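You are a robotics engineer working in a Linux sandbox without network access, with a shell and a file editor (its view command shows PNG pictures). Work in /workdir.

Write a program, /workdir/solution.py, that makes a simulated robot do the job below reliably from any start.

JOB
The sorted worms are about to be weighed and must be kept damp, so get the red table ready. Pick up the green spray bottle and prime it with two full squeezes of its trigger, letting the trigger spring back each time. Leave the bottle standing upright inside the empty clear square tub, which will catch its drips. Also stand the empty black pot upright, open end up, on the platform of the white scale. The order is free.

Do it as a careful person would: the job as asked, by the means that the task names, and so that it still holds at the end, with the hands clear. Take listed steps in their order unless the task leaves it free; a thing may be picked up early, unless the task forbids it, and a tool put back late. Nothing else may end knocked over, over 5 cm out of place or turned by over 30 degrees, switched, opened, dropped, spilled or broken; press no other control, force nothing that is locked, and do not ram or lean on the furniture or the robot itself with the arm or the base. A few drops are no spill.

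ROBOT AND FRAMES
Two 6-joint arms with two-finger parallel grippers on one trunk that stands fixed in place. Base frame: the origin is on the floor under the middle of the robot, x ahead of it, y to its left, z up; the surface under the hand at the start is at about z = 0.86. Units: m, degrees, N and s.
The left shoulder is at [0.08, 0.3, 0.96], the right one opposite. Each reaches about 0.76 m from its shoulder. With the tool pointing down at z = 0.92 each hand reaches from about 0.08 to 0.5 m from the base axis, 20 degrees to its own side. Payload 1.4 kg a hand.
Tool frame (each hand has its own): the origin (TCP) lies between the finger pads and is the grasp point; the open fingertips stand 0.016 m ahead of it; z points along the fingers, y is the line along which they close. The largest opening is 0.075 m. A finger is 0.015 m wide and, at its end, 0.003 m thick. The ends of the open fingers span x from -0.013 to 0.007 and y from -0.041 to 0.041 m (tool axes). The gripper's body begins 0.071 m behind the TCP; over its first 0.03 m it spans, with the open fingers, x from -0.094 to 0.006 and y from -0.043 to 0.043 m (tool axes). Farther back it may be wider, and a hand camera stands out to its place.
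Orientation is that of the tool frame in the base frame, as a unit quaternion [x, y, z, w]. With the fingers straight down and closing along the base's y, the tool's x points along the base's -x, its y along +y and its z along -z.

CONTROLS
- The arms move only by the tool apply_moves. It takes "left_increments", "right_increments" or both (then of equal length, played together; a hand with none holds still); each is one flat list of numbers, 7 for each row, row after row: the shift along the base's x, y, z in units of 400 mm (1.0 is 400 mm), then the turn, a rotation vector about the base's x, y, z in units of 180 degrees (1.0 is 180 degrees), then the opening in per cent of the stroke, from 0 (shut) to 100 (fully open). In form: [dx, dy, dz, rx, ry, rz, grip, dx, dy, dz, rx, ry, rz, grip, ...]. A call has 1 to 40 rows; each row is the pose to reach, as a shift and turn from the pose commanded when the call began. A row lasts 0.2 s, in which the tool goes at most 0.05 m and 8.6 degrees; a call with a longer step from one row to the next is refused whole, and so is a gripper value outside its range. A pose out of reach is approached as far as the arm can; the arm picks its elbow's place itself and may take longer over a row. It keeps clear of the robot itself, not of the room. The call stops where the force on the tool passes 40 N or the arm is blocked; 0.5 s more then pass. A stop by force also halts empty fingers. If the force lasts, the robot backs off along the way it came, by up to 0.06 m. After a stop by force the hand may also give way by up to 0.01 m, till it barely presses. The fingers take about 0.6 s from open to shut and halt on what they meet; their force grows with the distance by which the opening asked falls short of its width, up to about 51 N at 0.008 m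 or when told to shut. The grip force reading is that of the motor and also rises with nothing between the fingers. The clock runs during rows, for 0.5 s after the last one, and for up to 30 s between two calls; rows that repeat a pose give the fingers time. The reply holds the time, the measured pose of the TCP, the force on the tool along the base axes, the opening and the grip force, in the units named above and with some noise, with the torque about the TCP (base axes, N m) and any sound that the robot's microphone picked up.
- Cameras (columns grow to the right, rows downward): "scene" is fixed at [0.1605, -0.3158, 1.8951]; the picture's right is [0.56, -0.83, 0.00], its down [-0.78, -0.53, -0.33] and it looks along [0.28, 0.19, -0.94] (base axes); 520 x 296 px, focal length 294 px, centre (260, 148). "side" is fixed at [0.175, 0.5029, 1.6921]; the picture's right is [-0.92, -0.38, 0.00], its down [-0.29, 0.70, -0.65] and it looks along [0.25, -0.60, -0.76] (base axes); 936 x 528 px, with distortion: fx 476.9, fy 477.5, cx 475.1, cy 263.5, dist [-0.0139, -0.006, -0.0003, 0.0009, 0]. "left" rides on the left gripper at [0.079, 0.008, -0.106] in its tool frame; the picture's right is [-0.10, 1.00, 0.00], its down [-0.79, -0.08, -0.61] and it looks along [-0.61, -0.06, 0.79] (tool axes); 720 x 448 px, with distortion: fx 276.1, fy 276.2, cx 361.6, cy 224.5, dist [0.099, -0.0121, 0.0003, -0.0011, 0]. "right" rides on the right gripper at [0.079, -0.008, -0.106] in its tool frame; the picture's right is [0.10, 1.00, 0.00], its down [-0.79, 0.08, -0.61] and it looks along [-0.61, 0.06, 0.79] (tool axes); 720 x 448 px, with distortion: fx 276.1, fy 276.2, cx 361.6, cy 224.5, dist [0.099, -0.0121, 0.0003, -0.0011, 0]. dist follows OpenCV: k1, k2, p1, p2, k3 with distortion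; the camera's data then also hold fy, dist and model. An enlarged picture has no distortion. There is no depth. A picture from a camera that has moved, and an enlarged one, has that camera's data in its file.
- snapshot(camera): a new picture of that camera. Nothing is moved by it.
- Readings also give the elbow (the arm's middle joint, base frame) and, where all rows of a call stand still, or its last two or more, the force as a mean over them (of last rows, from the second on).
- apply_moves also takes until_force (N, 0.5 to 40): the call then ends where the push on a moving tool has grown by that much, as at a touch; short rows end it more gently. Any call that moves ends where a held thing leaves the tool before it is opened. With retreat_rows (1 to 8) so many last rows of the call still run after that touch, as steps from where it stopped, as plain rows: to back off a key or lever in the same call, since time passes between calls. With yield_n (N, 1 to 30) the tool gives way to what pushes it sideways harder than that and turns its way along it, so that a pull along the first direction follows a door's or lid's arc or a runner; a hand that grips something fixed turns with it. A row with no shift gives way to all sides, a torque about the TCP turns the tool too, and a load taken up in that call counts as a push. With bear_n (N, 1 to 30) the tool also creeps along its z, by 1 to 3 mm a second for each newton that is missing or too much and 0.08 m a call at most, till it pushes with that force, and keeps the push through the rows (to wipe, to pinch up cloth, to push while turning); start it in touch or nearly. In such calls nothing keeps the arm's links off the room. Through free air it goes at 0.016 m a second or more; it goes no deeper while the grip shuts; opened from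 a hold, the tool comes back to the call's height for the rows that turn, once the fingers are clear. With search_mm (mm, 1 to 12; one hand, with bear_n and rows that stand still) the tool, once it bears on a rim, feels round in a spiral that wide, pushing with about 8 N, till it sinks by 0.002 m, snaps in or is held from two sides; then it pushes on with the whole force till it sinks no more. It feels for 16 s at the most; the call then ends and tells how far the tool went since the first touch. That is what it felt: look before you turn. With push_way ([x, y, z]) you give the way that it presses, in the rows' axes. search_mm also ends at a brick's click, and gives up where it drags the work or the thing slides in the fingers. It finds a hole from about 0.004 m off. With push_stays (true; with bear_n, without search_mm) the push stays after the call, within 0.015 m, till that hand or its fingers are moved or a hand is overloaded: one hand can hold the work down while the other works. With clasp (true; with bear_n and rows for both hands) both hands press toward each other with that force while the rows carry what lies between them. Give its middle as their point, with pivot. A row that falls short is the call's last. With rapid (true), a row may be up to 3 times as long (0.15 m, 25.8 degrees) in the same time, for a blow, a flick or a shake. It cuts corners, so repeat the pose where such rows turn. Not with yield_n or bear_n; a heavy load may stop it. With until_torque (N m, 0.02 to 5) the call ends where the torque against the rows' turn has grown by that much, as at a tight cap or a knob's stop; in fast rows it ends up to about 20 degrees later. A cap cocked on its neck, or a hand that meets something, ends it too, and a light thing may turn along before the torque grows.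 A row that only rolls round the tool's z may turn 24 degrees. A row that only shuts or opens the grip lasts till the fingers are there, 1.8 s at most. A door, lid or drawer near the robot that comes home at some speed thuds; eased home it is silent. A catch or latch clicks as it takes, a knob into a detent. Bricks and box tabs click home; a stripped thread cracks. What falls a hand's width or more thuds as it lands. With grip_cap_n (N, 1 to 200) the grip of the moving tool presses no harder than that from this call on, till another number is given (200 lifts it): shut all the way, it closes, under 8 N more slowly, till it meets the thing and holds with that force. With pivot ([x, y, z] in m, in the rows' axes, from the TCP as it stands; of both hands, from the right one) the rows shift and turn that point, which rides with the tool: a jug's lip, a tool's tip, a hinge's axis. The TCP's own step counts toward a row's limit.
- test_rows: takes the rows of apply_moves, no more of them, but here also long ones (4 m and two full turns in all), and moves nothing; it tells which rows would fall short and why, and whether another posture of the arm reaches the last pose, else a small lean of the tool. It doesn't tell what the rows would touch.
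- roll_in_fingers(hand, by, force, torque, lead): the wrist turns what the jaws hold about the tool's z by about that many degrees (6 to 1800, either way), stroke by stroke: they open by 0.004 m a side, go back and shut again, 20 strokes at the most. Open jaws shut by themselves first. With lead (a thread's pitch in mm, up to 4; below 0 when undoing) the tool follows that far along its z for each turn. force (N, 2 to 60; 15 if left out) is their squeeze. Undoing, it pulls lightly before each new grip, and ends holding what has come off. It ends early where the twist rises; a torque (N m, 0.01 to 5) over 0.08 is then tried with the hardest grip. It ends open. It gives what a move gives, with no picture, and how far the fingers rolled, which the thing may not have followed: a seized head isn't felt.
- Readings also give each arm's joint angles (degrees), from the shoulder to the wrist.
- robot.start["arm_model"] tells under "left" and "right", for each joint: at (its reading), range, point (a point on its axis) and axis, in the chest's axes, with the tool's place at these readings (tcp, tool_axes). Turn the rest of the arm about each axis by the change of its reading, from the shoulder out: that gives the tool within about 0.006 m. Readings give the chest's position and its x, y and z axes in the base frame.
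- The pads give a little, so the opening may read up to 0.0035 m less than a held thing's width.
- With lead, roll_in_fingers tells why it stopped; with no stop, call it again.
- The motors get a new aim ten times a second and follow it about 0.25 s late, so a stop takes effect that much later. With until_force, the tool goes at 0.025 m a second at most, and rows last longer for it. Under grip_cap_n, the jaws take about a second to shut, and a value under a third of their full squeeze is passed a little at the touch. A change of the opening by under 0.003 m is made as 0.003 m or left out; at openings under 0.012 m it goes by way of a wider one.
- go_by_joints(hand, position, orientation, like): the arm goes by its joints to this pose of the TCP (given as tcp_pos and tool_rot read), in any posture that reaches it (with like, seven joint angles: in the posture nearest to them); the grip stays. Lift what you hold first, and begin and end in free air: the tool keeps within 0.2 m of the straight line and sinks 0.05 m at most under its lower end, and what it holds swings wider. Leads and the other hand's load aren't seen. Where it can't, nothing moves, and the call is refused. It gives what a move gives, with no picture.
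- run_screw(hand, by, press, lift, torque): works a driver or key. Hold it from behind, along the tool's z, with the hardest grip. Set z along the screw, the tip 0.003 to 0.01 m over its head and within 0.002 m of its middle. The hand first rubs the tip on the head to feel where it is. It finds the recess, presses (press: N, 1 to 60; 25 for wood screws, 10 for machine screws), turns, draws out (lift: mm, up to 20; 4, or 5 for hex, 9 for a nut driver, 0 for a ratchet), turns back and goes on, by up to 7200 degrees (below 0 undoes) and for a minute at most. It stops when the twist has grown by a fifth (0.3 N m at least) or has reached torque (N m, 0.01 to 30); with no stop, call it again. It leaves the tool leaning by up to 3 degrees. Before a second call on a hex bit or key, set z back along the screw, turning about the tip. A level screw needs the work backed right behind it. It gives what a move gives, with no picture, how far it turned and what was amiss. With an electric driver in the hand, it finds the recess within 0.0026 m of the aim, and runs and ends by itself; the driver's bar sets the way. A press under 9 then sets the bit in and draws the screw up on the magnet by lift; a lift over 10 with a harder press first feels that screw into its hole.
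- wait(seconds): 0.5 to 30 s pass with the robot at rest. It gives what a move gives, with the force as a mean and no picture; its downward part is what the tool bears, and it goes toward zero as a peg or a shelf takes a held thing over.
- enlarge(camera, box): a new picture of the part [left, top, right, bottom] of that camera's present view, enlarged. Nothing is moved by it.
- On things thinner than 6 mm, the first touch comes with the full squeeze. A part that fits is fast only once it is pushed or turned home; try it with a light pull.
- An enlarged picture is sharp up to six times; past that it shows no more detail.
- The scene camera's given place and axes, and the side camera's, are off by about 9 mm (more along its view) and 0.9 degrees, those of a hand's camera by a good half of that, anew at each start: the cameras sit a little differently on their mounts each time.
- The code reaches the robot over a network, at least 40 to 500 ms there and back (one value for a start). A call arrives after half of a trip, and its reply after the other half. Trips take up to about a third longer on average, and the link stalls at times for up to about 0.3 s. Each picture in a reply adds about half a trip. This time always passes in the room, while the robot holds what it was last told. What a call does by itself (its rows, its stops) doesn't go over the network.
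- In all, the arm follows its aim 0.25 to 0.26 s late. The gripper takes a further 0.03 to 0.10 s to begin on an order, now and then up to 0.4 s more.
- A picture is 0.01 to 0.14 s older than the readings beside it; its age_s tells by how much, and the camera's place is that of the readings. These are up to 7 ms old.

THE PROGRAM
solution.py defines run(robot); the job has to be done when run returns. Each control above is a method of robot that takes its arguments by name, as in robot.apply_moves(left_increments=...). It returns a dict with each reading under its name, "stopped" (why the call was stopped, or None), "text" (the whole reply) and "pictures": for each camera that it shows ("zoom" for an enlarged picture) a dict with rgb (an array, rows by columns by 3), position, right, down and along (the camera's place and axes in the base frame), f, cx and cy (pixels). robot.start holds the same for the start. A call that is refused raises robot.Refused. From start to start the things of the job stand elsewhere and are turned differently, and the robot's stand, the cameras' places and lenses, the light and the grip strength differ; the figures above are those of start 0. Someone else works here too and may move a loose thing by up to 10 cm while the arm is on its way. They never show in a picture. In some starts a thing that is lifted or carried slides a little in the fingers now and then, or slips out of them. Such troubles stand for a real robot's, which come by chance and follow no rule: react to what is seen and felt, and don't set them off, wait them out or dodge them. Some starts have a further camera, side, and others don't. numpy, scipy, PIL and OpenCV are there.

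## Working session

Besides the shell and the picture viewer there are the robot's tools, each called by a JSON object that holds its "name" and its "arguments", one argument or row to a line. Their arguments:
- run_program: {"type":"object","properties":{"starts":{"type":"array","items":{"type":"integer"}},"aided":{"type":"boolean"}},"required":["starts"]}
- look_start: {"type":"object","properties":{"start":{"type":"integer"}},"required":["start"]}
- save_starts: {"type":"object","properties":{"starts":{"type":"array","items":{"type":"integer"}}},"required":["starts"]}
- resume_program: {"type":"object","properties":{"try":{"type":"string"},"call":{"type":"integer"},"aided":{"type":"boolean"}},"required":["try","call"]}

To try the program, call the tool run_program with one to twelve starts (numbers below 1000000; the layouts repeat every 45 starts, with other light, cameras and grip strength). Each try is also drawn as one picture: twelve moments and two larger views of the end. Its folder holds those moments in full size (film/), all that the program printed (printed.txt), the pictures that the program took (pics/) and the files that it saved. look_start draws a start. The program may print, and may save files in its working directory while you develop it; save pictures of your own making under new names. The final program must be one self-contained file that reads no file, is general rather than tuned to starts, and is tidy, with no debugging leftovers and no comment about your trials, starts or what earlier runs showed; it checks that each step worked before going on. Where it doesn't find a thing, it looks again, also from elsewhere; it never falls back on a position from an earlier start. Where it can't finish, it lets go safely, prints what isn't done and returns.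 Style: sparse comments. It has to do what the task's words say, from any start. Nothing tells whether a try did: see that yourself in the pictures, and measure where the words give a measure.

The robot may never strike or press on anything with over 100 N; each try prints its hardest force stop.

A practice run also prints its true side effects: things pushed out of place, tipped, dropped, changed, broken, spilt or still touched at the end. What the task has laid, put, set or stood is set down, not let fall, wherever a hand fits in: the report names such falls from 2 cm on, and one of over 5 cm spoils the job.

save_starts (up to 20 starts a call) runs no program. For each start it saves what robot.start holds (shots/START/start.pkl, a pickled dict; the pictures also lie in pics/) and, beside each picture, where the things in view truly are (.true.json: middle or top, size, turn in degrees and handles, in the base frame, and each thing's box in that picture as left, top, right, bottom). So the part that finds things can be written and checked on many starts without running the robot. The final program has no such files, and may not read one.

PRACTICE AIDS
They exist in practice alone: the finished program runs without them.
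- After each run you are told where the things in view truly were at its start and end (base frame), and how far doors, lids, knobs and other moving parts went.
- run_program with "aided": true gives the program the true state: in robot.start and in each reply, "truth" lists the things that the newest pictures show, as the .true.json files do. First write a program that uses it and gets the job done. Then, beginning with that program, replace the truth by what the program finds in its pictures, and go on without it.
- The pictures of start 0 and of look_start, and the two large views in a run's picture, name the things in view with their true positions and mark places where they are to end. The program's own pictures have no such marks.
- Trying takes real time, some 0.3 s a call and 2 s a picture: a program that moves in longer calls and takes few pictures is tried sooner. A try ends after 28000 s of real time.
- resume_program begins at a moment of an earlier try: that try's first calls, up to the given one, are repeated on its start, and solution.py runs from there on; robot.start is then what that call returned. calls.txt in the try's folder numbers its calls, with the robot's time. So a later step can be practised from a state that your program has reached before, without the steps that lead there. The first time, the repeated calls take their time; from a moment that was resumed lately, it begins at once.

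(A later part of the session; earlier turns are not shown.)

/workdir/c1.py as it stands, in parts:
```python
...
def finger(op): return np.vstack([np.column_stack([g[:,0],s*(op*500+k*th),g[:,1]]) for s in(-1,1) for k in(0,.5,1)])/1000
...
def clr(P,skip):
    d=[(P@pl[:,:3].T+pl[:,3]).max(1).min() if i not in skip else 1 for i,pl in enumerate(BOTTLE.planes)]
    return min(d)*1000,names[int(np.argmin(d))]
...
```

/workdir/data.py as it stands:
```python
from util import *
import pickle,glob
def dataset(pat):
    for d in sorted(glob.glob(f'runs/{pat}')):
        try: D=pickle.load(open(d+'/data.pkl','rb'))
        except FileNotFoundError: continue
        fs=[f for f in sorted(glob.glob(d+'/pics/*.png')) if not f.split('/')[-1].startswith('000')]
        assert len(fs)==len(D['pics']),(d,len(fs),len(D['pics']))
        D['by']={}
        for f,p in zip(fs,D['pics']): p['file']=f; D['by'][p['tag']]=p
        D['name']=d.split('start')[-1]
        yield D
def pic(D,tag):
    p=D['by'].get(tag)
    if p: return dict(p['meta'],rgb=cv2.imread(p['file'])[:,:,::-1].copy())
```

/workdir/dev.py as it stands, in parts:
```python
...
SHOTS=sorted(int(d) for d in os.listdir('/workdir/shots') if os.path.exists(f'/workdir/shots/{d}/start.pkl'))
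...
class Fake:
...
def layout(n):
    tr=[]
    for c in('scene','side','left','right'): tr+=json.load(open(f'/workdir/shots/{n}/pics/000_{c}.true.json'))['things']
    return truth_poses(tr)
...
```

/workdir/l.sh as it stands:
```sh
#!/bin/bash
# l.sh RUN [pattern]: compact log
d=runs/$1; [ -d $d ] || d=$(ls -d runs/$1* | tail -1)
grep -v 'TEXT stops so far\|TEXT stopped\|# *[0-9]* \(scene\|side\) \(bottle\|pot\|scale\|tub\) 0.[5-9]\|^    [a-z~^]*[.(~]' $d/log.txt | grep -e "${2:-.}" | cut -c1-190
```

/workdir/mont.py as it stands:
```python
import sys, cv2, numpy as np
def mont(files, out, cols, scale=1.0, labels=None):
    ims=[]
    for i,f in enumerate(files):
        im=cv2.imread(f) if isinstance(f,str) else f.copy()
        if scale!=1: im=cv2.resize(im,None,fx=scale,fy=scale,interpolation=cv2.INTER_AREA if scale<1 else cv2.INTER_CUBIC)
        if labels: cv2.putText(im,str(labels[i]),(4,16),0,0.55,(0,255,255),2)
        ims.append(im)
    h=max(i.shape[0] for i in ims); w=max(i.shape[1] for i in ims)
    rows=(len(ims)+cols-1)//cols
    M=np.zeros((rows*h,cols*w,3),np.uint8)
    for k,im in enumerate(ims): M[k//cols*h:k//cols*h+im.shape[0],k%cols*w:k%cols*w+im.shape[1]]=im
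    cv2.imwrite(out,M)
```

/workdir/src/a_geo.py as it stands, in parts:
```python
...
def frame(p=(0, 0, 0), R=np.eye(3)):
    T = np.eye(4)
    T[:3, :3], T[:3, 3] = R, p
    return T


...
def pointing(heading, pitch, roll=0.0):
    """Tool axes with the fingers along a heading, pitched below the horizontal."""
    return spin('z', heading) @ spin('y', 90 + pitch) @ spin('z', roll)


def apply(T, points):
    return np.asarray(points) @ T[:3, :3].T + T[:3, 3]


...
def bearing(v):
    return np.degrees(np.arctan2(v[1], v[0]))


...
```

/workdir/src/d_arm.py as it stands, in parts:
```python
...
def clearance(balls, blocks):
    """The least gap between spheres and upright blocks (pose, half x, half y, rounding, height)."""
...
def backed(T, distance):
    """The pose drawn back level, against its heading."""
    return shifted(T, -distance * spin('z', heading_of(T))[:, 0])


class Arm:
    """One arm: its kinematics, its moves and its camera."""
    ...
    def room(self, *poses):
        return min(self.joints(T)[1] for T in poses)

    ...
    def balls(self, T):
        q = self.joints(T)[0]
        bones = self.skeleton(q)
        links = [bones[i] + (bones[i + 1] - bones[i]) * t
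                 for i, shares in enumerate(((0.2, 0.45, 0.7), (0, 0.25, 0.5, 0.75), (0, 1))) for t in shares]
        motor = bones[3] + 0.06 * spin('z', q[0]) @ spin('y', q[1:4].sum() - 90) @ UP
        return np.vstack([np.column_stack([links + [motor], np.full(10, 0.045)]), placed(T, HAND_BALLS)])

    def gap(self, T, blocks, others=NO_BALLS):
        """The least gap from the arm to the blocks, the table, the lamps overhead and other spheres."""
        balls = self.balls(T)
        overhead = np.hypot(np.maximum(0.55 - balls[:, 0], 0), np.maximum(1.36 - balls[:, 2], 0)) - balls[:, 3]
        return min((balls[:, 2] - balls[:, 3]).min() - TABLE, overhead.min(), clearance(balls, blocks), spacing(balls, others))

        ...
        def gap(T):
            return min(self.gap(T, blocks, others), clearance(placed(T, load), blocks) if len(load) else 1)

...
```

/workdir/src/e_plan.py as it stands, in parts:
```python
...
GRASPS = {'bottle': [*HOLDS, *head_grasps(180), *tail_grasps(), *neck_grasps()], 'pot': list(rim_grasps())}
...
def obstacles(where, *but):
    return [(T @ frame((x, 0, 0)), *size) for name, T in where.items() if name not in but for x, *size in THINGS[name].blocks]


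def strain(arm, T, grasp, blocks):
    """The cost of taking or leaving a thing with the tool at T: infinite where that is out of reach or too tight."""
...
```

```bash
cd /workdir; for s in 15 37; do echo "== $s"; ./l.sh 030_start$s 'Setback\|take\|observe\|STOP\|align [sl]' | awk '!seen[substr($0,index($0," "))]++' | head -48; done; for s in 3 8 13 23 30 40 9 6; do echo "== $s"; ./l.sh 030_start$s 'Setback\|take\|STOP\|REACH'; done
```

```text
== 15
30s observe {bottle:(0.683,-0.177,0.860 y113 t0) pot:(0.471,0.307,0.859 y5 t0) scale:(0.557,-0.002,0.860 y1 t0) tub:(0.521,-0.273,0.858 y-2 t0)} {bottle:2 pot:2 scale:2 tub:2}
44s align scene bottle 0.6583 [ 27.2 -18.2   0. ]
44s align side bottle 0.7206 [ 15.9 -11.6   0. ]
44s observe {bottle:(0.701,-0.182,0.847 y110 t3) pot:(0.491,0.292,0.859 y5 t0) scale:(0.576,-0.016,0.860 y1 t0) tub:(0.541,-0.287,0.858 y-2 t0)} {}
Setback: no grasp of the bottle is in reach
51s observe {bottle:(0.702,-0.191,0.860 y113 t0) pot:(0.491,0.292,0.859 y5 t0) scale:(0.576,-0.016,0.860 y1 t0) tub:(0.541,-0.287,0.858 y-2 t0)} {bottle:2 pot:2 scale:2 tub:2}
63s align scene bottle 0.6199 [ 25.5 -16.    0. ]
63s align side bottle 0.7032 [14.8 -8.7  0. ]
63s observe {bottle:(0.699,-0.179,0.847 y111 t3) pot:(0.489,0.295,0.859 y5 t0) scale:(0.575,-0.013,0.860 y1 t0) tub:(0.539,-0.284,0.858 y-2 t0)} {}
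71s observe {bottle:(0.700,-0.188,0.860 y113 t0) pot:(0.489,0.295,0.859 y-8 t0) scale:(0.575,-0.014,0.860 y1 t0) tub:(0.539,-0.284,0.858 y-2 t0)} {bottle:2 pot:2 scale:2 tub:2}
83s align scene bottle 0.6414 [ 26.  -15.5   0. ]
83s align side bottle 0.7108 [15.4 -9.2  0. ]
83s observe {bottle:(0.700,-0.180,0.847 y111 t3) pot:(0.490,0.295,0.859 y-8 t0) scale:(0.576,-0.014,0.860 y1 t0) tub:(0.540,-0.284,0.858 y-2 t0)} {}
91s observe {bottle:(0.701,-0.189,0.860 y113 t0) pot:(0.489,0.295,0.859 y-1 t0) scale:(0.576,-0.014,0.860 y1 t0) tub:(0.540,-0.284,0.858 y-2 t0)} {bottle:2 pot:2 scale:2 tub:2}
102s align scene bottle 0.6465 [ 24.9 -16.    0. ]
102s align side bottle 0.7081 [15.1 -9.6  0. ]
102s observe {bottle:(0.699,-0.180,0.847 y111 t3) pot:(0.489,0.294,0.859 y-1 t0) scale:(0.575,-0.014,0.860 y1 t0) tub:(0.539,-0.285,0.858 y-2 t0)} {}
110s observe {bottle:(0.701,-0.189,0.860 y113 t0) pot:(0.489,0.295,0.859 y6 t0) scale:(0.575,-0.014,0.860 y0 t0) tub:(0.539,-0.285,0.858 y-2 t0)} {bottle:2 pot:2 scale:2 tub:2}
122s align scene bottle 0.6405 [ 26.  -15.7  -0. ]
122s align side bottle 0.7081 [14.8 -9.  -0. ]
122s observe {bottle:(0.700,-0.179,0.848 y111 t3) pot:(0.489,0.295,0.859 y6 t0) scale:(0.575,-0.014,0.860 y0 t0) tub:(0.539,-0.284,0.858 y-2 t0)} {}
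129s observe {bottle:(0.701,-0.189,0.860 y113 t0) pot:(0.490,0.295,0.859 y-4 t0) scale:(0.575,-0.014,0.860 y1 t0) tub:(0.539,-0.284,0.858 y-2 t0)} {bottle:2 pot:2 scale:2 tub:2}
141s align scene bottle 0.6349 [ 23.2 -15.    0. ]
141s align side bottle 0.7077 [14.1 -9.3 -0. ]
141s observe {bottle:(0.699,-0.180,0.848 y111 t3) pot:(0.488,0.295,0.859 y-4 t0) scale:(0.574,-0.013,0.860 y1 t0) tub:(0.538,-0.284,0.858 y-2 t0)} {}
148s observe {bottle:(0.699,-0.188,0.860 y113 t0) pot:(0.488,0.295,0.859 y7 t0) scale:(0.574,-0.013,0.859 y1 t0) tub:(0.538,-0.284,0.858 y-2 t0)} {bottle:2 pot:2 scale:2 tub:2}
160s align scene bottle 0.6418 [ 26.2 -15.8   0. ]
160s align side bottle 0.7129 [14.9 -8.9  0. ]
160s observe {bottle:(0.700,-0.180,0.847 y111 t3) pot:(0.490,0.295,0.859 y7 t0) scale:(0.575,-0.013,0.859 y1 t0) tub:(0.540,-0.284,0.858 y-2 t0)} {}
167s observe {bottle:(0.701,-0.189,0.860 y113 t0) pot:(0.490,0.295,0.859 y-1 t0) scale:(0.575,-0.014,0.860 y0 t0) tub:(0.540,-0.284,0.858 y-2 t0)} {bottle:2 pot:2 scale:2 tub:2}
178s align scene bottle 0.6354 [ 23.3 -14.8   0. ]
178s align side bottle 0.705 [14.5 -8.9  0. ]
178s observe {bottle:(0.699,-0.179,0.848 y111 t3) pot:(0.488,0.296,0.859 y-1 t0) scale:(0.574,-0.013,0.860 y0 t0) tub:(0.538,-0.284,0.858 y-2 t0)} {}
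186s observe {bottle:(0.699,-0.188,0.860 y113 t0) pot:(0.488,0.295,0.859 y-0 t0) scale:(0.574,-0.013,0.859 y1 t0) tub:(0.538,-0.284,0.858 y-2 t0)} {bottle:2 pot:2 scale:2 tub:2}
197s align scene bottle 0.6401 [ 26.5 -15.8   0. ]
197s align side bottle 0.7071 [14.8 -9.   0. ]
197s observe {bottle:(0.700,-0.180,0.848 y111 t3) pot:(0.490,0.295,0.859 y-0 t0) scale:(0.576,-0.014,0.859 y1 t0) tub:(0.540,-0.284,0.858 y-2 t0)} {}
205s observe {bottle:(0.701,-0.189,0.860 y113 t0) pot:(0.490,0.295,0.859 y-1 t0) scale:(0.575,-0.014,0.860 y1 t0) tub:(0.540,-0.284,0.858 y-2 t0)} {bottle:2 pot:2 scale:2 tub:2}
216s align scene bottle 0.6358 [ 25.1 -16.3   0. ]
216s align side bottle 0.7107 [14.7 -9.9  0. ]
224s observe {bottle:(0.700,-0.189,0.860 y113 t0) pot:(0.489,0.294,0.859 y7 t0) scale:(0.575,-0.014,0.859 y0 t0) tub:(0.539,-0.285,0.858 y-2 t0)} {bottle:2 pot:2 scale:2 tub:2}
236s align scene bottle 0.6275 [ 23.9 -15.1   0. ]
236s align side bottle 0.7064 [14.3 -8.3  0. ]
236s observe {bottle:(0.700,-0.179,0.848 y111 t3) pot:(0.488,0.296,0.859 y7 t0) scale:(0.574,-0.013,0.859 y0 t0) tub:(0.538,-0.284,0.858 y-2 t0)} {}
243s observe {bottle:(0.700,-0.188,0.860 y113 t0) pot:(0.488,0.296,0.859 y7 t0) scale:(0.574,-0.013,0.860 y1 t0) tub:(0.538,-0.284,0.858 y-2 t0)} {bottle:2 pot:2 scale:2 tub:2}
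255s align scene bottle 0.6401 [ 25.1 -15.3   0. ]
255s align side bottle 0.7075 [14.1 -8.7  0. ]
255s observe {bottle:(0.700,-0.180,0.847 y112 t3) pot:(0.489,0.295,0.859 y7 t0) scale:(0.575,-0.013,0.860 y1 t0) tub:(0.539,-0.284,0.858 y-2 t0)} {}
== 37
32s observe {bottle:(0.719,-0.104,0.861 y-154 t0) pot:(0.443,0.325,0.860 y-2 t0) scale:(0.784,0.087,0.861 y79 t0) tub:(0.503,-0.156,0.860 y6 t0)} {bottle:2 pot:2 scale:2 tub:2}
51s align scene bottle 0.6575 [ 13.6 -11.9   0. ]
51s align side bottle 0.6424 [7.8 9.3 0. ]
51s observe {bottle:(0.732,-0.095,0.856 y-154 t2) pot:(0.455,0.327,0.860 y-2 t0) scale:(0.794,0.089,0.861 y79 t0) tub:(0.513,-0.155,0.860 y6 t0)} {}
51s take bottle right z0.205 a-180 p15
68s align scene bottle 0.5098 [ 10.3 -15.8   0. ]
68s align side bottle 0.4925 [4.  5.4 0. ]
68s observe {bottle:(0.725,-0.105,0.860 y-154 t1) pot:(0.452,0.323,0.860 y-2 t0) scale:(0.791,0.086,0.861 y78 t0) tub:(0.510,-0.158,0.860 y6 t0)} {scale:2 tub:2}
103s observe {bottle:(0.659,-0.331,0.860 y-132 t0) pot:(0.452,0.323,0.860 y-1 t0) scale:(0.791,0.086,0.861 y78 t0) tub:(0.510,-0.158,0.860 y6 t0)} {bottle:2 pot:2 scale:2 tub:2}
119s align scene bottle 0.571 [16.1 -9.2  0. ]
119s align side bottle 0.5576 [11.2 13.5  0. ]
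119s observe {bottle:(0.661,-0.322,0.860 y-132 t1) pot:(0.458,0.330,0.860 y-1 t0) scale:(0.797,0.093,0.861 y78 t0) tub:(0.516,-0.151,0.860 y6 t0)} {}
119s take bottle right z0.143 a170 p-0
149s align scene bottle 0.5062 [  8.5 -20.4   0. ]
149s align side bottle 0.4185 [ 3.4  2.7 -0. ]
149s observe {bottle:(0.657,-0.335,0.859 y-133 t2) pot:(0.450,0.319,0.860 y-1 t0) scale:(0.790,0.081,0.860 y79 t0) tub:(0.509,-0.163,0.860 y6 t0)} {scale:2 tub:2}
183s observe {bottle:(0.652,-0.332,0.860 y-122 t0) pot:(0.451,0.319,0.860 y-1 t0) scale:(0.790,0.081,0.860 y78 t0) tub:(0.509,-0.163,0.860 y6 t0)} {bottle:2 pot:2 scale:2 tub:2}
199s align scene bottle 0.5607 [ 16.2 -14.1   0. ]
199s align side bottle 0.5556 [11.6  9.3  0. ]
199s observe {bottle:(0.657,-0.322,0.852 y-123 t1) pot:(0.458,0.325,0.860 y-1 t0) scale:(0.798,0.088,0.861 y78 t0) tub:(0.516,-0.156,0.860 y6 t0)} {}
220s align scene bottle 0.5384 [ 10.1 -20.3   0. ]
220s align side bottle 0.4218 [5.5 3.  0. ]
220s observe {bottle:(0.653,-0.331,0.860 y-122 t2) pot:(0.452,0.319,0.860 y-1 t0) scale:(0.791,0.081,0.860 y78 t0) tub:(0.510,-0.163,0.860 y6 t0)} {scale:2 tub:2}
253s observe {bottle:(0.654,-0.326,0.860 y-122 t0) pot:(0.452,0.319,0.860 y-2 t0) scale:(0.792,0.081,0.860 y78 t0) tub:(0.510,-0.163,0.860 y6 t0)} {bottle:2 pot:2 scale:2 tub:2}
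269s align scene bottle 0.579 [ 13.2 -12.    0. ]
269s align side bottle 0.5566 [ 8.9 10.4  0. ]
269s observe {bottle:(0.654,-0.313,0.860 y-123 t2) pot:(0.455,0.327,0.860 y-2 t0) scale:(0.795,0.090,0.861 y78 t0) tub:(0.513,-0.154,0.860 y6 t0)} {}
294s align scene bottle 0.5383 [ 10.6 -20.8   0. ]
294s align side bottle 0.4432 [6.4 1.6 0. ]
294s observe {bottle:(0.654,-0.326,0.860 y-123 t1) pot:(0.453,0.318,0.860 y-2 t0) scale:(0.792,0.081,0.860 y79 t0) tub:(0.511,-0.164,0.860 y6 t0)} {scale:2 tub:2}
327s observe {bottle:(0.658,-0.327,0.860 y-122 t0) pot:(0.453,0.318,0.860 y-2 t0) scale:(0.792,0.081,0.860 y78 t0) tub:(0.511,-0.164,0.860 y6 t0)} {bottle:2 pot:2 scale:2 tub:2}
342s align scene bottle 0.5695 [ 13.  -12.2   0. ]
342s align side bottle 0.5738 [ 8.8 10.4  0. ]
342s observe {bottle:(0.659,-0.314,0.860 y-124 t2) pot:(0.455,0.327,0.860 y-2 t0) scale:(0.794,0.090,0.861 y78 t0) tub:(0.513,-0.155,0.860 y6 t0)} {}
362s align scene bottle 0.5276 [ 10.5 -20.7   0. ]
362s align side bottle 0.4345 [6.3 2.8 0. ]
362s observe {bottle:(0.658,-0.326,0.860 y-123 t2) pot:(0.453,0.318,0.860 y-2 t0) scale:(0.792,0.081,0.860 y78 t0) tub:(0.511,-0.163,0.860 y6 t0)} {scale:2 tub:2}
394s observe {bottle:(0.656,-0.323,0.860 y-121 t0) pot:(0.453,0.318,0.860 y-1 t0) scale:(0.792,0.081,0.860 y78 t0) tub:(0.511,-0.163,0.860 y6 t0)} {bottle:2 pot:2 scale:2 tub:2}
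410s align scene bottle 0.5746 [ 14.2 -11.2   0. ]
410s align side bottle 0.5586 [10.3 11.6  0. ]
410s observe {bottle:(0.658,-0.308,0.860 y-122 t2) pot:(0.457,0.328,0.860 y-1 t0) scale:(0.796,0.091,0.861 y78 t0) tub:(0.515,-0.154,0.860 y6 t0)} {}
438s align scene bottle 0.5368 [ 10.9 -19.5   0. ]
438s align side bottle 0.4433 [7.1 2.7 0. ]
438s observe {bottle:(0.656,-0.322,0.859 y-123 t1) pot:(0.454,0.319,0.860 y-1 t0) scale:(0.792,0.082,0.860 y78 t0) tub:(0.511,-0.162,0.860 y6 t0)} {scale:2 tub:2}
471s observe {bottle:(0.658,-0.327,0.860 y-121 t0) pot:(0.453,0.319,0.860 y1 t0) scale:(0.792,0.082,0.860 y78 t0) tub:(0.511,-0.162,0.860 y6 t0)} {bottle:2 pot:2 scale:2 tub:2}
488s align scene bottle 0.5668 [ 15.1 -13.6   0. ]
488s align side bottle 0.5748 [10.8  9.4  0. ]
488s observe {bottle:(0.662,-0.318,0.852 y-124 t1) pot:(0.457,0.326,0.860 y1 t0) scale:(0.796,0.088,0.861 y78 t0) tub:(0.515,-0.156,0.860 y6 t0)} {}
== 3
42s take bottle right z0.205 a-180 p5
105s take bottle right z0.143 a-70 p-0
167s take bottle right z0.205 a0 p15
  OUT OF REACH ["left hand out of reach, approached as far as the arm can: row 1 (row 1: the arm can't take that pose from this posture; short by 0.0 m and 4.0 degrees)"]
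281s take pot left z0.146 a0 p32
== 8
42s take bottle right z0.142 a40 p-9
100s take bottle right z0.205 a0 p6
212s take pot left z0.146 a0 p32
== 13
41s take bottle right z0.205 a-180 p15
97s take bottle right z0.143 a90 p-0
159s take bottle right z0.205 a0 p15
268s take pot left z0.148 a0 p45
== 23
41s take bottle right z0.205 a-180 p15
104s take bottle left z0.205 a-180 p15
163s take bottle right z0.205 a0 p15
272s take pot left z0.144 a0 p22
== 30
40s take bottle right z0.143 a-100 p-0
108s take bottle right z0.205 a0 p15
233s take pot left z0.148 a0 p45
== 40
50s take bottle right z0.142 a90 p-9
130s take bottle right z0.205 a0 p6
321s take pot left z0.146 a0 p32
== 9
47s take bottle left z0.205 a0 p15
108s take bottle right z0.205 a0 p6
236s take pot left z0.148 a0 p45
== 6
49s take bottle left z0.205 a-180 p5
122s take bottle right z0.205 a0 p15
245s take pot left z0.146 a0 p16
```

```bash
cd /workdir && cat > t0.py <<'EOF'
from dev import *
r=Fake(15); L,R=Arm(r,'left'),Arm(r,'right'); W=layout(15); B=obstacles(W,'bottle'); print(W['bottle'][:3,3],R.tool,R.links,R.limits)
for a in list(range(-20,-151,-10)):
    s=f'{a} h{113+a}'
    for p in(0,-9):
        T=W['bottle']@frame((0,0,.143),pointing(a,p))@frame((0,0,-.005)); N=backed(T,.075)
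        gb=[clearance(R.balls(P)[i:i+1],B) for P in (T,N) for i in range(len(R.balls(T)))]
        s+=f' | room {R.room(T):.0f} {R.room(N):.0f} gap {R.gap(T,B)*1000:.0f} {R.gap(N,B)*1000:.0f} ball {np.argmin(gb)%len(R.balls(T))}'
    print(s)
t0=time.time()
for i in range(200): strain(R,W['bottle']@frame((0,0,.143),pointing(-110,0)),GRASPS['bottle'][-1],B)
print((time.time()-t0)/200)
for n in SHOTS:
    if n<45 or n==50:
        W=layout(n); print(n,*[f"{k[:3]} {W[k][0,3]:.2f},{W[k][1,3]:.2f},{bearing(W[k][:,0]):.0f}" for k in ('bottle','tub','scale','pot')],sep=' | ')
EOF
python3 t0.py
```

```text
[ 0.6999 -0.1792  0.86  ] [0.044  0.     0.1663] [0.264  0.2522 0.074 ] [[-140.      140.    ]
 [ -88.      118.    ]
 [   0.      161.2428]
 [ -74.2428  101.7572]
 [ -88.       88.    ]
 [-118.      118.    ]]
-20 h93 | room -194 -208 gap -21 -16 ball 9 | room -164 -192 gap -22 -15 ball 5
-30 h83 | room -18 -166 gap 34 -10 ball 9 | room -69 -122 gap -35 -20 ball 7
-40 h73 | room 11 4 gap 13 -0 ball 11 | room 5 -7 gap -8 -21 ball 5
-50 h63 | room 22 14 gap -6 -34 ball 11 | room 23 16 gap -0 -32 ball 11
-60 h53 | room 33 26 gap -24 -37 ball 11 | room 33 21 gap -16 -54 ball 11
-70 h43 | room 45 39 gap -37 -37 ball 11 | room 32 22 gap -31 -54 ball 11
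-80 h33 | room 48 40 gap -37 -37 ball 11 | room 31 21 gap -42 -54 ball 11
-90 h23 | room 47 38 gap -37 -37 ball 11 | room 30 20 gap -52 -54 ball 11
-100 h13 | room 46 37 gap -37 -37 ball 11 | room 29 19 gap -45 -54 ball 11
-110 h3 | room 46 37 gap -28 -34 ball 11 | room 30 20 gap -27 -33 ball 11
-120 h-7 | room 47 39 gap -7 -0 ball 11 | room 30 20 gap -8 -2 ball 11
-130 h-17 | room 50 42 gap 14 21 ball 11 | room 31 21 gap 10 12 ball 11
-140 h-27 | room 39 32 gap 23 12 ball 11 | room 32 22 gap 17 -6 ball 11
-150 h-37 | room 27 20 gap 14 12 ball 11 | room 28 20 gap 3 -6 ball 11
0.0007123184204101562
0 | bot 0.73,-0.17,85 | tub 0.42,-0.44,-55 | sca 0.47,0.01,-61 | pot 0.51,0.27,0
1 | bot 0.82,-0.18,80 | tub 0.54,-0.44,11 | sca 0.74,0.09,105 | pot 0.48,0.34,0
2 | bot 0.82,-0.17,113 | tub 0.52,-0.24,109 | sca 0.60,0.05,22 | pot 0.44,0.33,0
3 | bot 0.75,-0.11,-172 | tub 0.46,-0.33,-96 | sca 0.67,0.08,98 | pot 0.38,0.17,0
4 | bot 0.62,-0.13,-73 | tub 0.57,-0.31,86 | sca 0.70,0.10,-1 | pot 0.46,0.28,0
6 | bot 0.66,-0.08,141 | tub 0.51,-0.29,109 | sca 0.76,0.15,-99 | pot 0.44,0.19,0
7 | bot 0.56,-0.07,-53 | tub 0.37,-0.20,-12 | sca 0.65,0.21,79 | pot 0.43,0.25,0
8 | bot 0.81,-0.10,-28 | tub 0.56,-0.38,115 | sca 0.53,-0.04,-123 | pot 0.58,0.28,0
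9 | bot 0.69,0.14,10 | tub 0.38,-0.14,36 | sca 0.62,0.39,170 | pot 0.39,0.55,0
10 | bot 0.64,-0.06,79 | tub 0.50,-0.25,-66 | sca 0.45,0.09,-126 | pot 0.49,0.34,0
11 | bot 0.56,-0.08,-93 | tub 0.46,-0.28,-27 | sca 0.60,0.12,1 | pot 0.52,0.41,0
12 | bot 0.73,-0.22,-7 | tub 0.46,-0.41,-31 | sca 0.69,0.04,67 | pot 0.45,0.20,0
13 | bot 0.68,-0.11,-160 | tub 0.48,-0.27,80 | sca 0.54,0.09,8 | pot 0.59,0.33,0
14 | bot 0.63,-0.11,-11 | tub 0.44,-0.30,71 | sca 0.63,0.07,-22 | pot 0.34,0.21,0
15 | bot 0.70,-0.18,113 | tub 0.53,-0.27,-92 | sca 0.57,0.00,0 | pot 0.48,0.31,0
16 | bot 0.73,-0.15,-90 | tub 0.45,-0.46,-82 | sca 0.48,-0.04,-77 | pot 0.47,0.29,0
17 | bot 0.74,-0.26,125 | tub 0.49,-0.45,81 | sca 0.45,-0.13,93 | pot 0.39,0.14,0
18 | bot 0.76,-0.04,100 | tub 0.47,-0.34,18 | sca 0.67,0.22,-50 | pot 0.42,0.43,0
20 | bot 0.66,-0.13,74 | tub 0.49,-0.32,-32 | sca 0.68,0.14,94 | pot 0.43,0.34,0
21 | bot 0.70,-0.22,-14 | tub 0.42,-0.29,114 | sca 0.67,-0.05,-11 | pot 0.49,0.23,0
22 | bot 0.68,-0.07,-3 | tub 0.49,-0.17,87 | sca 0.65,0.17,49 | pot 0.39,0.20,0
23 | bot 0.71,-0.06,-154 | tub 0.49,-0.31,57 | sca 0.72,0.14,103 | pot 0.56,0.39,0
24 | bot 0.72,-0.13,97 | tub 0.55,-0.34,157 | sca 0.61,0.07,-93 | pot 0.57,0.32,0
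25 | bot 0.67,-0.16,18 | tub 0.50,-0.21,95 | sca 0.66,0.03,1 | pot 0.51,0.31,0
26 | bot 0.71,-0.09,-108 | tub 0.47,-0.17,-103 | sca 0.64,0.07,-90 | pot 0.48,0.36,0
27 | bot 0.71,-0.10,-56 | tub 0.46,-0.30,70 | sca 0.47,0.03,41 | pot 0.49,0.28,0
28 | bot 0.74,-0.19,48 | tub 0.44,-0.26,132 | sca 0.69,0.03,170 | pot 0.43,0.17,0
29 | bot 0.69,-0.05,109 | tub 0.47,-0.21,30 | sca 0.48,0.09,86 | pot 0.54,0.33,0
30 | bot 0.71,-0.17,171 | tub 0.50,-0.34,119 | sca 0.49,-0.02,33 | pot 0.40,0.26,0
31 | bot 0.70,-0.03,-19 | tub 0.52,-0.24,1 | sca 0.52,0.07,89 | pot 0.62,0.33,0
32 | bot 0.66,-0.19,10 | tub 0.49,-0.41,104 | sca 0.74,0.01,-83 | pot 0.45,0.34,0
33 | bot 0.71,-0.11,92 | tub 0.58,-0.29,97 | sca 0.68,0.08,179 | pot 0.49,0.37,0
34 | bot 0.82,-0.16,23 | tub 0.57,-0.28,174 | sca 0.77,0.09,27 | pot 0.44,0.26,0
36 | bot 0.74,-0.29,134 | tub 0.39,-0.47,-134 | sca 0.51,-0.12,-63 | pot 0.52,0.20,0
37 | bot 0.73,-0.10,-154 | tub 0.51,-0.16,97 | sca 0.79,0.08,78 | pot 0.45,0.32,0
38 | bot 0.65,-0.16,-154 | tub 0.41,-0.24,72 | sca 0.67,0.08,103 | pot 0.39,0.22,0
40 | bot 0.80,-0.08,-91 | tub 0.55,-0.26,-59 | sca 0.52,0.06,40 | pot 0.66,0.35,0
41 | bot 0.69,-0.15,-68 | tub 0.51,-0.29,-93 | sca 0.47,0.05,-25 | pot 0.45,0.34,0
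42 | bot 0.67,-0.12,113 | tub 0.50,-0.36,-9 | sca 0.76,0.15,-6 | pot 0.53,0.30,0
43 | bot 0.71,-0.12,88 | tub 0.50,-0.19,-31 | sca 0.78,0.08,100 | pot 0.48,0.38,0
44 | bot 0.67,-0.07,-71 | tub 0.48,-0.26,132 | sca 0.78,0.14,155 | pot 0.45,0.36,0
50 | bot 0.63,-0.13,-105 | tub 0.39,-0.21,142 | sca 0.65,0.09,150 | pot 0.42,0.16,0
```

View /workdir/runs/030_start37/film.png

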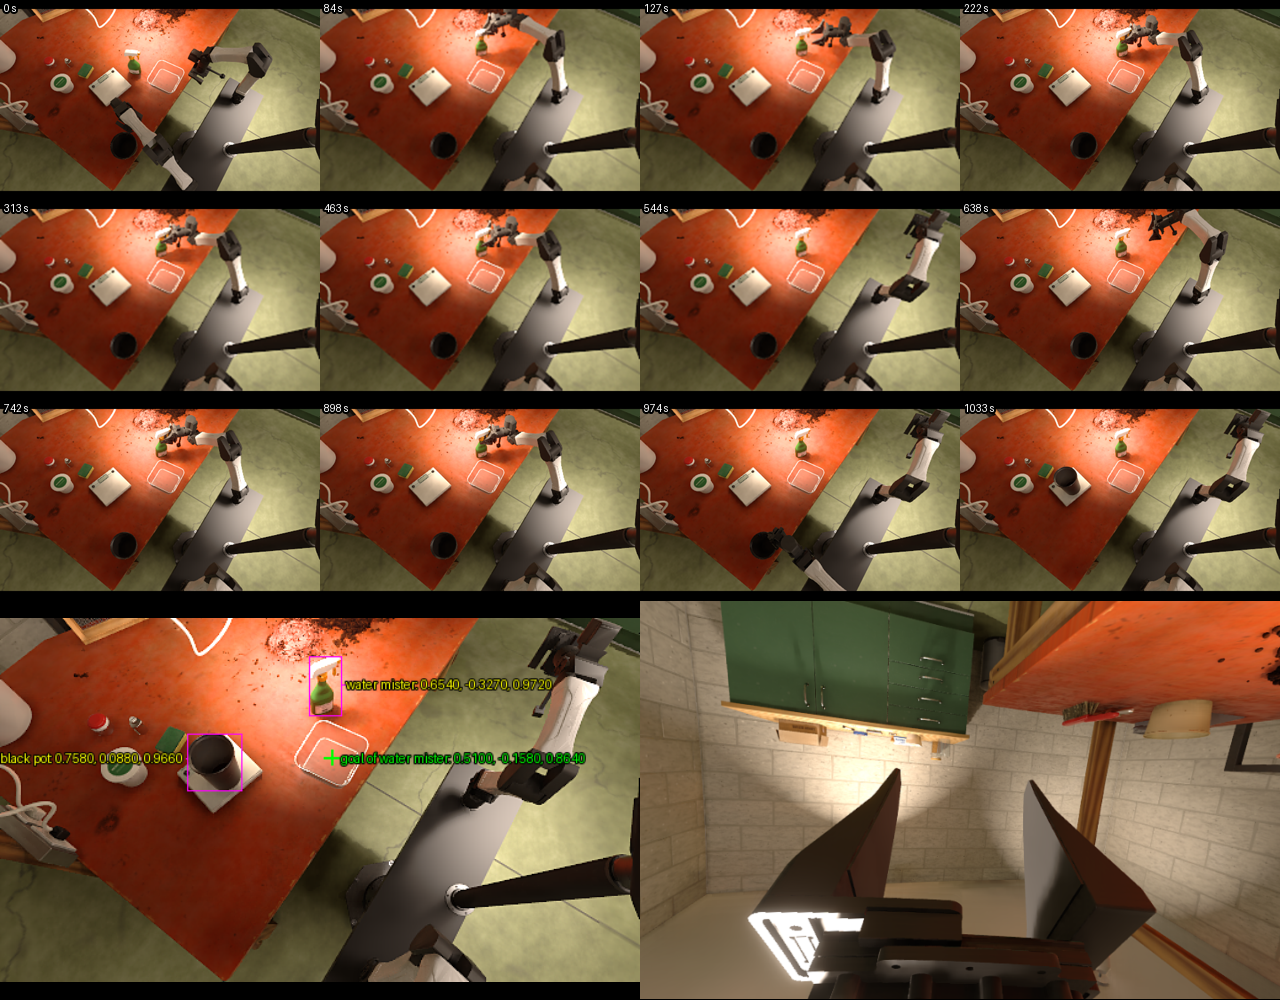

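```bash
cd /workdir && cat c1.py; ./l.sh 030_start37 'take\|grasp error\|shut\|load\|truth water' | head -30
```

```text
from dev import *
prof=np.array([(-44.8,-37.1),(-17.5,3.5),(-5.4,16.4),(4.7,16.3),(6.8,14.2),(7.7,-54.4),(-56,-54.4)])
g=np.array([(x,z) for x in np.arange(-56,8.1,1.5) for z in np.arange(-54,16.5,1.5) if cv2.pointPolygonTest(prof.astype(np.float32),(float(x),float(z)),False)>=0])
th=np.interp(g[:,1],[-54.4,-12.7,14.2,16.4],[22.8,7.1,3,3])
def finger(op): return np.vstack([np.column_stack([g[:,0],s*(op*500+k*th),g[:,1]]) for s in(-1,1) for k in(0,.5,1)])/1000
body=np.array([[x,y,-.071] for x in np.arange(-.094,.007,.004) for y in np.arange(-.043,.044,.006)])
names='body neck collar stem head tail nozzle trig trig'.split()
def clr(P,skip):
    d=[(P@pl[:,:3].T+pl[:,3]).max(1).min() if i not in skip else 1 for i,pl in enumerate(BOTTLE.planes)]
    return min(d)*1000,names[int(np.argmin(d))]
def test(angle,pitch,z,dz=-.005):
    T=frame((0,0,z),pointing(angle,pitch))@frame((0,0,dz))
    shut=clr(apply(T,np.vstack([finger(.0275),body])),(0,1,2,3))
    best=max((min(clr(apply(backed(T,b),finger(op)),()) for b in(0,.008,.016,.025,.035,.05)),op) for op in(.04,.044,.048,.052,.056,.06,.066,.075))
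    low=apply(T,finger(.0275))[:,2].min()
    col=clr(apply(T,finger(.0275)),(0,1,3,4,5,6,7,8))[0]
    return shut,best,low,col
for pitch,z in ((-9,.143),(0,.143),(10,.143),(20,.143),(30,.143)):
    print('pitch',pitch,z)
    for a in (0,20,40,50,60,70,80,90,100,110,120,130,140,150,160,170,180):
        s,b,low,col=test(a,pitch,z); print(f'   a{a}: shut {s[0]:.0f} {s[1]} open {b[0][0]:.0f} {b[0][1]} @{b[1]*1000:.0f}',end='')
        if a in(50,90,130,180): print()
    print('  low',low,'collar',col)
    truth water [0.717, -0.109, 0.972] 26.0 0 [0.86, 1.085]
51s take bottle right z0.205 a-180 p15
65s grasp error [ 1.6 -0.1  1.7] [ 0.3  1.2 -0.4]
68s shut 0.0238
    truth water [0.717, -0.108, 0.972] 26.0 0 [0.86, 1.085]
68s load 0.0238 [-0.  -0.4 -0.4] [-0.   1.  -0.7]
    truth water [0.654, -0.334, 0.973] 47.0 1 [0.86, 1.086]
84s load 0.0238 [ 0.1 -0.1  0.3] [ 0.3 -0.5  0.2]
    truth water [0.653, -0.336, 0.972] 47.0 0 [0.86, 1.085]
119s take bottle right z0.143 a170 p-0
135s grasp error [ 0.4 -3.5  0.8] [ 0.2 -0.5 -0.6]
140s grasp error [-2.7 -2.6  0.6] [ 0.  -0.2 -0.1]
146s grasp error [ 0.5 -1.   1.9] [-0.3 -0.1 -0.6]
149s shut 0.0284
149s load 0.0284 [-0.5 -1.1 -0.6] [-1.1  1.9 -0.3]
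    truth water [0.647, -0.335, 0.973] 57.0 1 [0.859, 1.086]
162s load 0.0284 [0.1 0.1 0.4] [ 0.5 -0.4 -0.1]
    truth water [0.649, -0.334, 0.972] 57.0 0 [0.86, 1.085]
199s take bottle right z0.143 a170 p-0
214s grasp error [-0.3 -2.6 -2.7] [ 0.4  0.1 -1. ]
218s grasp error [-0.7 -2.3  0.7] [ 0.3 -0.5 -0.5]
220s shut 0.0287
220s load 0.0287 [-3.2 -0.5  0.2] [-1.8  1.4  0.9]
    truth water [0.646, -0.333, 0.973] 57.0 2 [0.859, 1.087]
233s load 0.0287 [-0.7 -0.1  0.3] [-0.3  0.2  0.3]
    truth water [0.649, -0.329, 0.972] 57.0 0 [0.86, 1.085]
269s take bottle right z0.143 a170 p-0
283s grasp error [-1.5 -4.6 -1.4] [-0.2  0.2 -0.9]
292s grasp error [-1.  -2.2  0.7] [ 0.4 -0.8 -0.6]
294s shut 0.0287
```

```bash
cd /workdir && sed '/^for pitch,z/,$d' c1.py > c2.py && cat >> c2.py <<'EOF'
def test2(angle,pitch,z,dz):
    T=frame((0,0,z),pointing(angle,pitch))@frame((0,0,dz))
    shut=clr(apply(T,np.vstack([finger(.0275),body])),(0,1,2,3))
    best=max((min(clr(apply(backed(T@frame((0,y,0)),b),finger(op)),()) for b in(0,.01,.02,.035)),op,y) for op in(.036,.04,.044,.052,.06,.075) for y in np.arange(-.012,.0121,.002))
    return shut,best
for pitch,z,dz in ((-9,.143,-.005),(0,.143,-.005),(0,.14,-.008),(-9,.14,-.008),(-16,.142,-.008)):
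    print('pitch',pitch,z,dz)
    for a in (100,110,120,130,140,150,160):
        s,b=test2(a,pitch,z,dz); print(f'  a{a}: shut {s[0]:.0f} open {b[0][0]:.0f} {b[0][1]} @{b[1]*1000:.0f} y{b[2]*1000:.0f}',end='')
    print()
EOF
OMP_NUM_THREADS=1 python3 c2.py
```

```text
pitch -9 0.143 -0.005
  a100: shut 12 open 6 collar @60 y8  a110: shut 8 open 5 trig @75 y-12  a120: shut 5 open 6 trig @75 y-12  a130: shut 1 open 6 trig @75 y-12  a140: shut -3 open 9 collar @75 y-12  a150: shut -3 open 11 trig @75 y-8  a160: shut -3 open 15 collar @75 y-6
pitch 0 0.143 -0.005
  a100: shut 12 open 6 collar @60 y8  a110: shut 9 open 4 trig @75 y-12  a120: shut 5 open 4 trig @75 y-12  a130: shut 0 open 6 trig @75 y-12  a140: shut -3 open 9 collar @75 y-12  a150: shut -3 open 11 nozzle @75 y-8  a160: shut -4 open 13 nozzle @75 y-6
pitch 0 0.14 -0.008
  a100: shut 13 open 6 collar @60 y8  a110: shut 9 open 5 collar @60 y10  a120: shut 5 open 5 trig @75 y-12  a130: shut 1 open 6 trig @75 y-12  a140: shut -3 open 9 collar @75 y-12  a150: shut -3 open 11 trig @75 y-8  a160: shut -3 open 13 nozzle @75 y-6
pitch -9 0.14 -0.008
  a100: shut 13 open 7 collar @60 y8  a110: shut 9 open 5 body @60 y10  a120: shut 6 open 6 trig @75 y-12  a130: shut 2 open 8 trig @75 y-12  a140: shut -3 open 9 collar @75 y-12  a150: shut -3 open 11 collar @75 y-10  a160: shut -3 open 15 collar @75 y-6
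pitch -16 0.142 -0.008
  a100: shut 13 open 7 collar @60 y8  a110: shut 10 open 5 body @60 y10  a120: shut 6 open 6 trig @75 y-12  a130: shut 2 open 8 trig @75 y-12  a140: shut -2 open 9 collar @75 y-12  a150: shut -3 open 11 trig @75 y-8  a160: shut -3 open 15 collar @75 y-6
```

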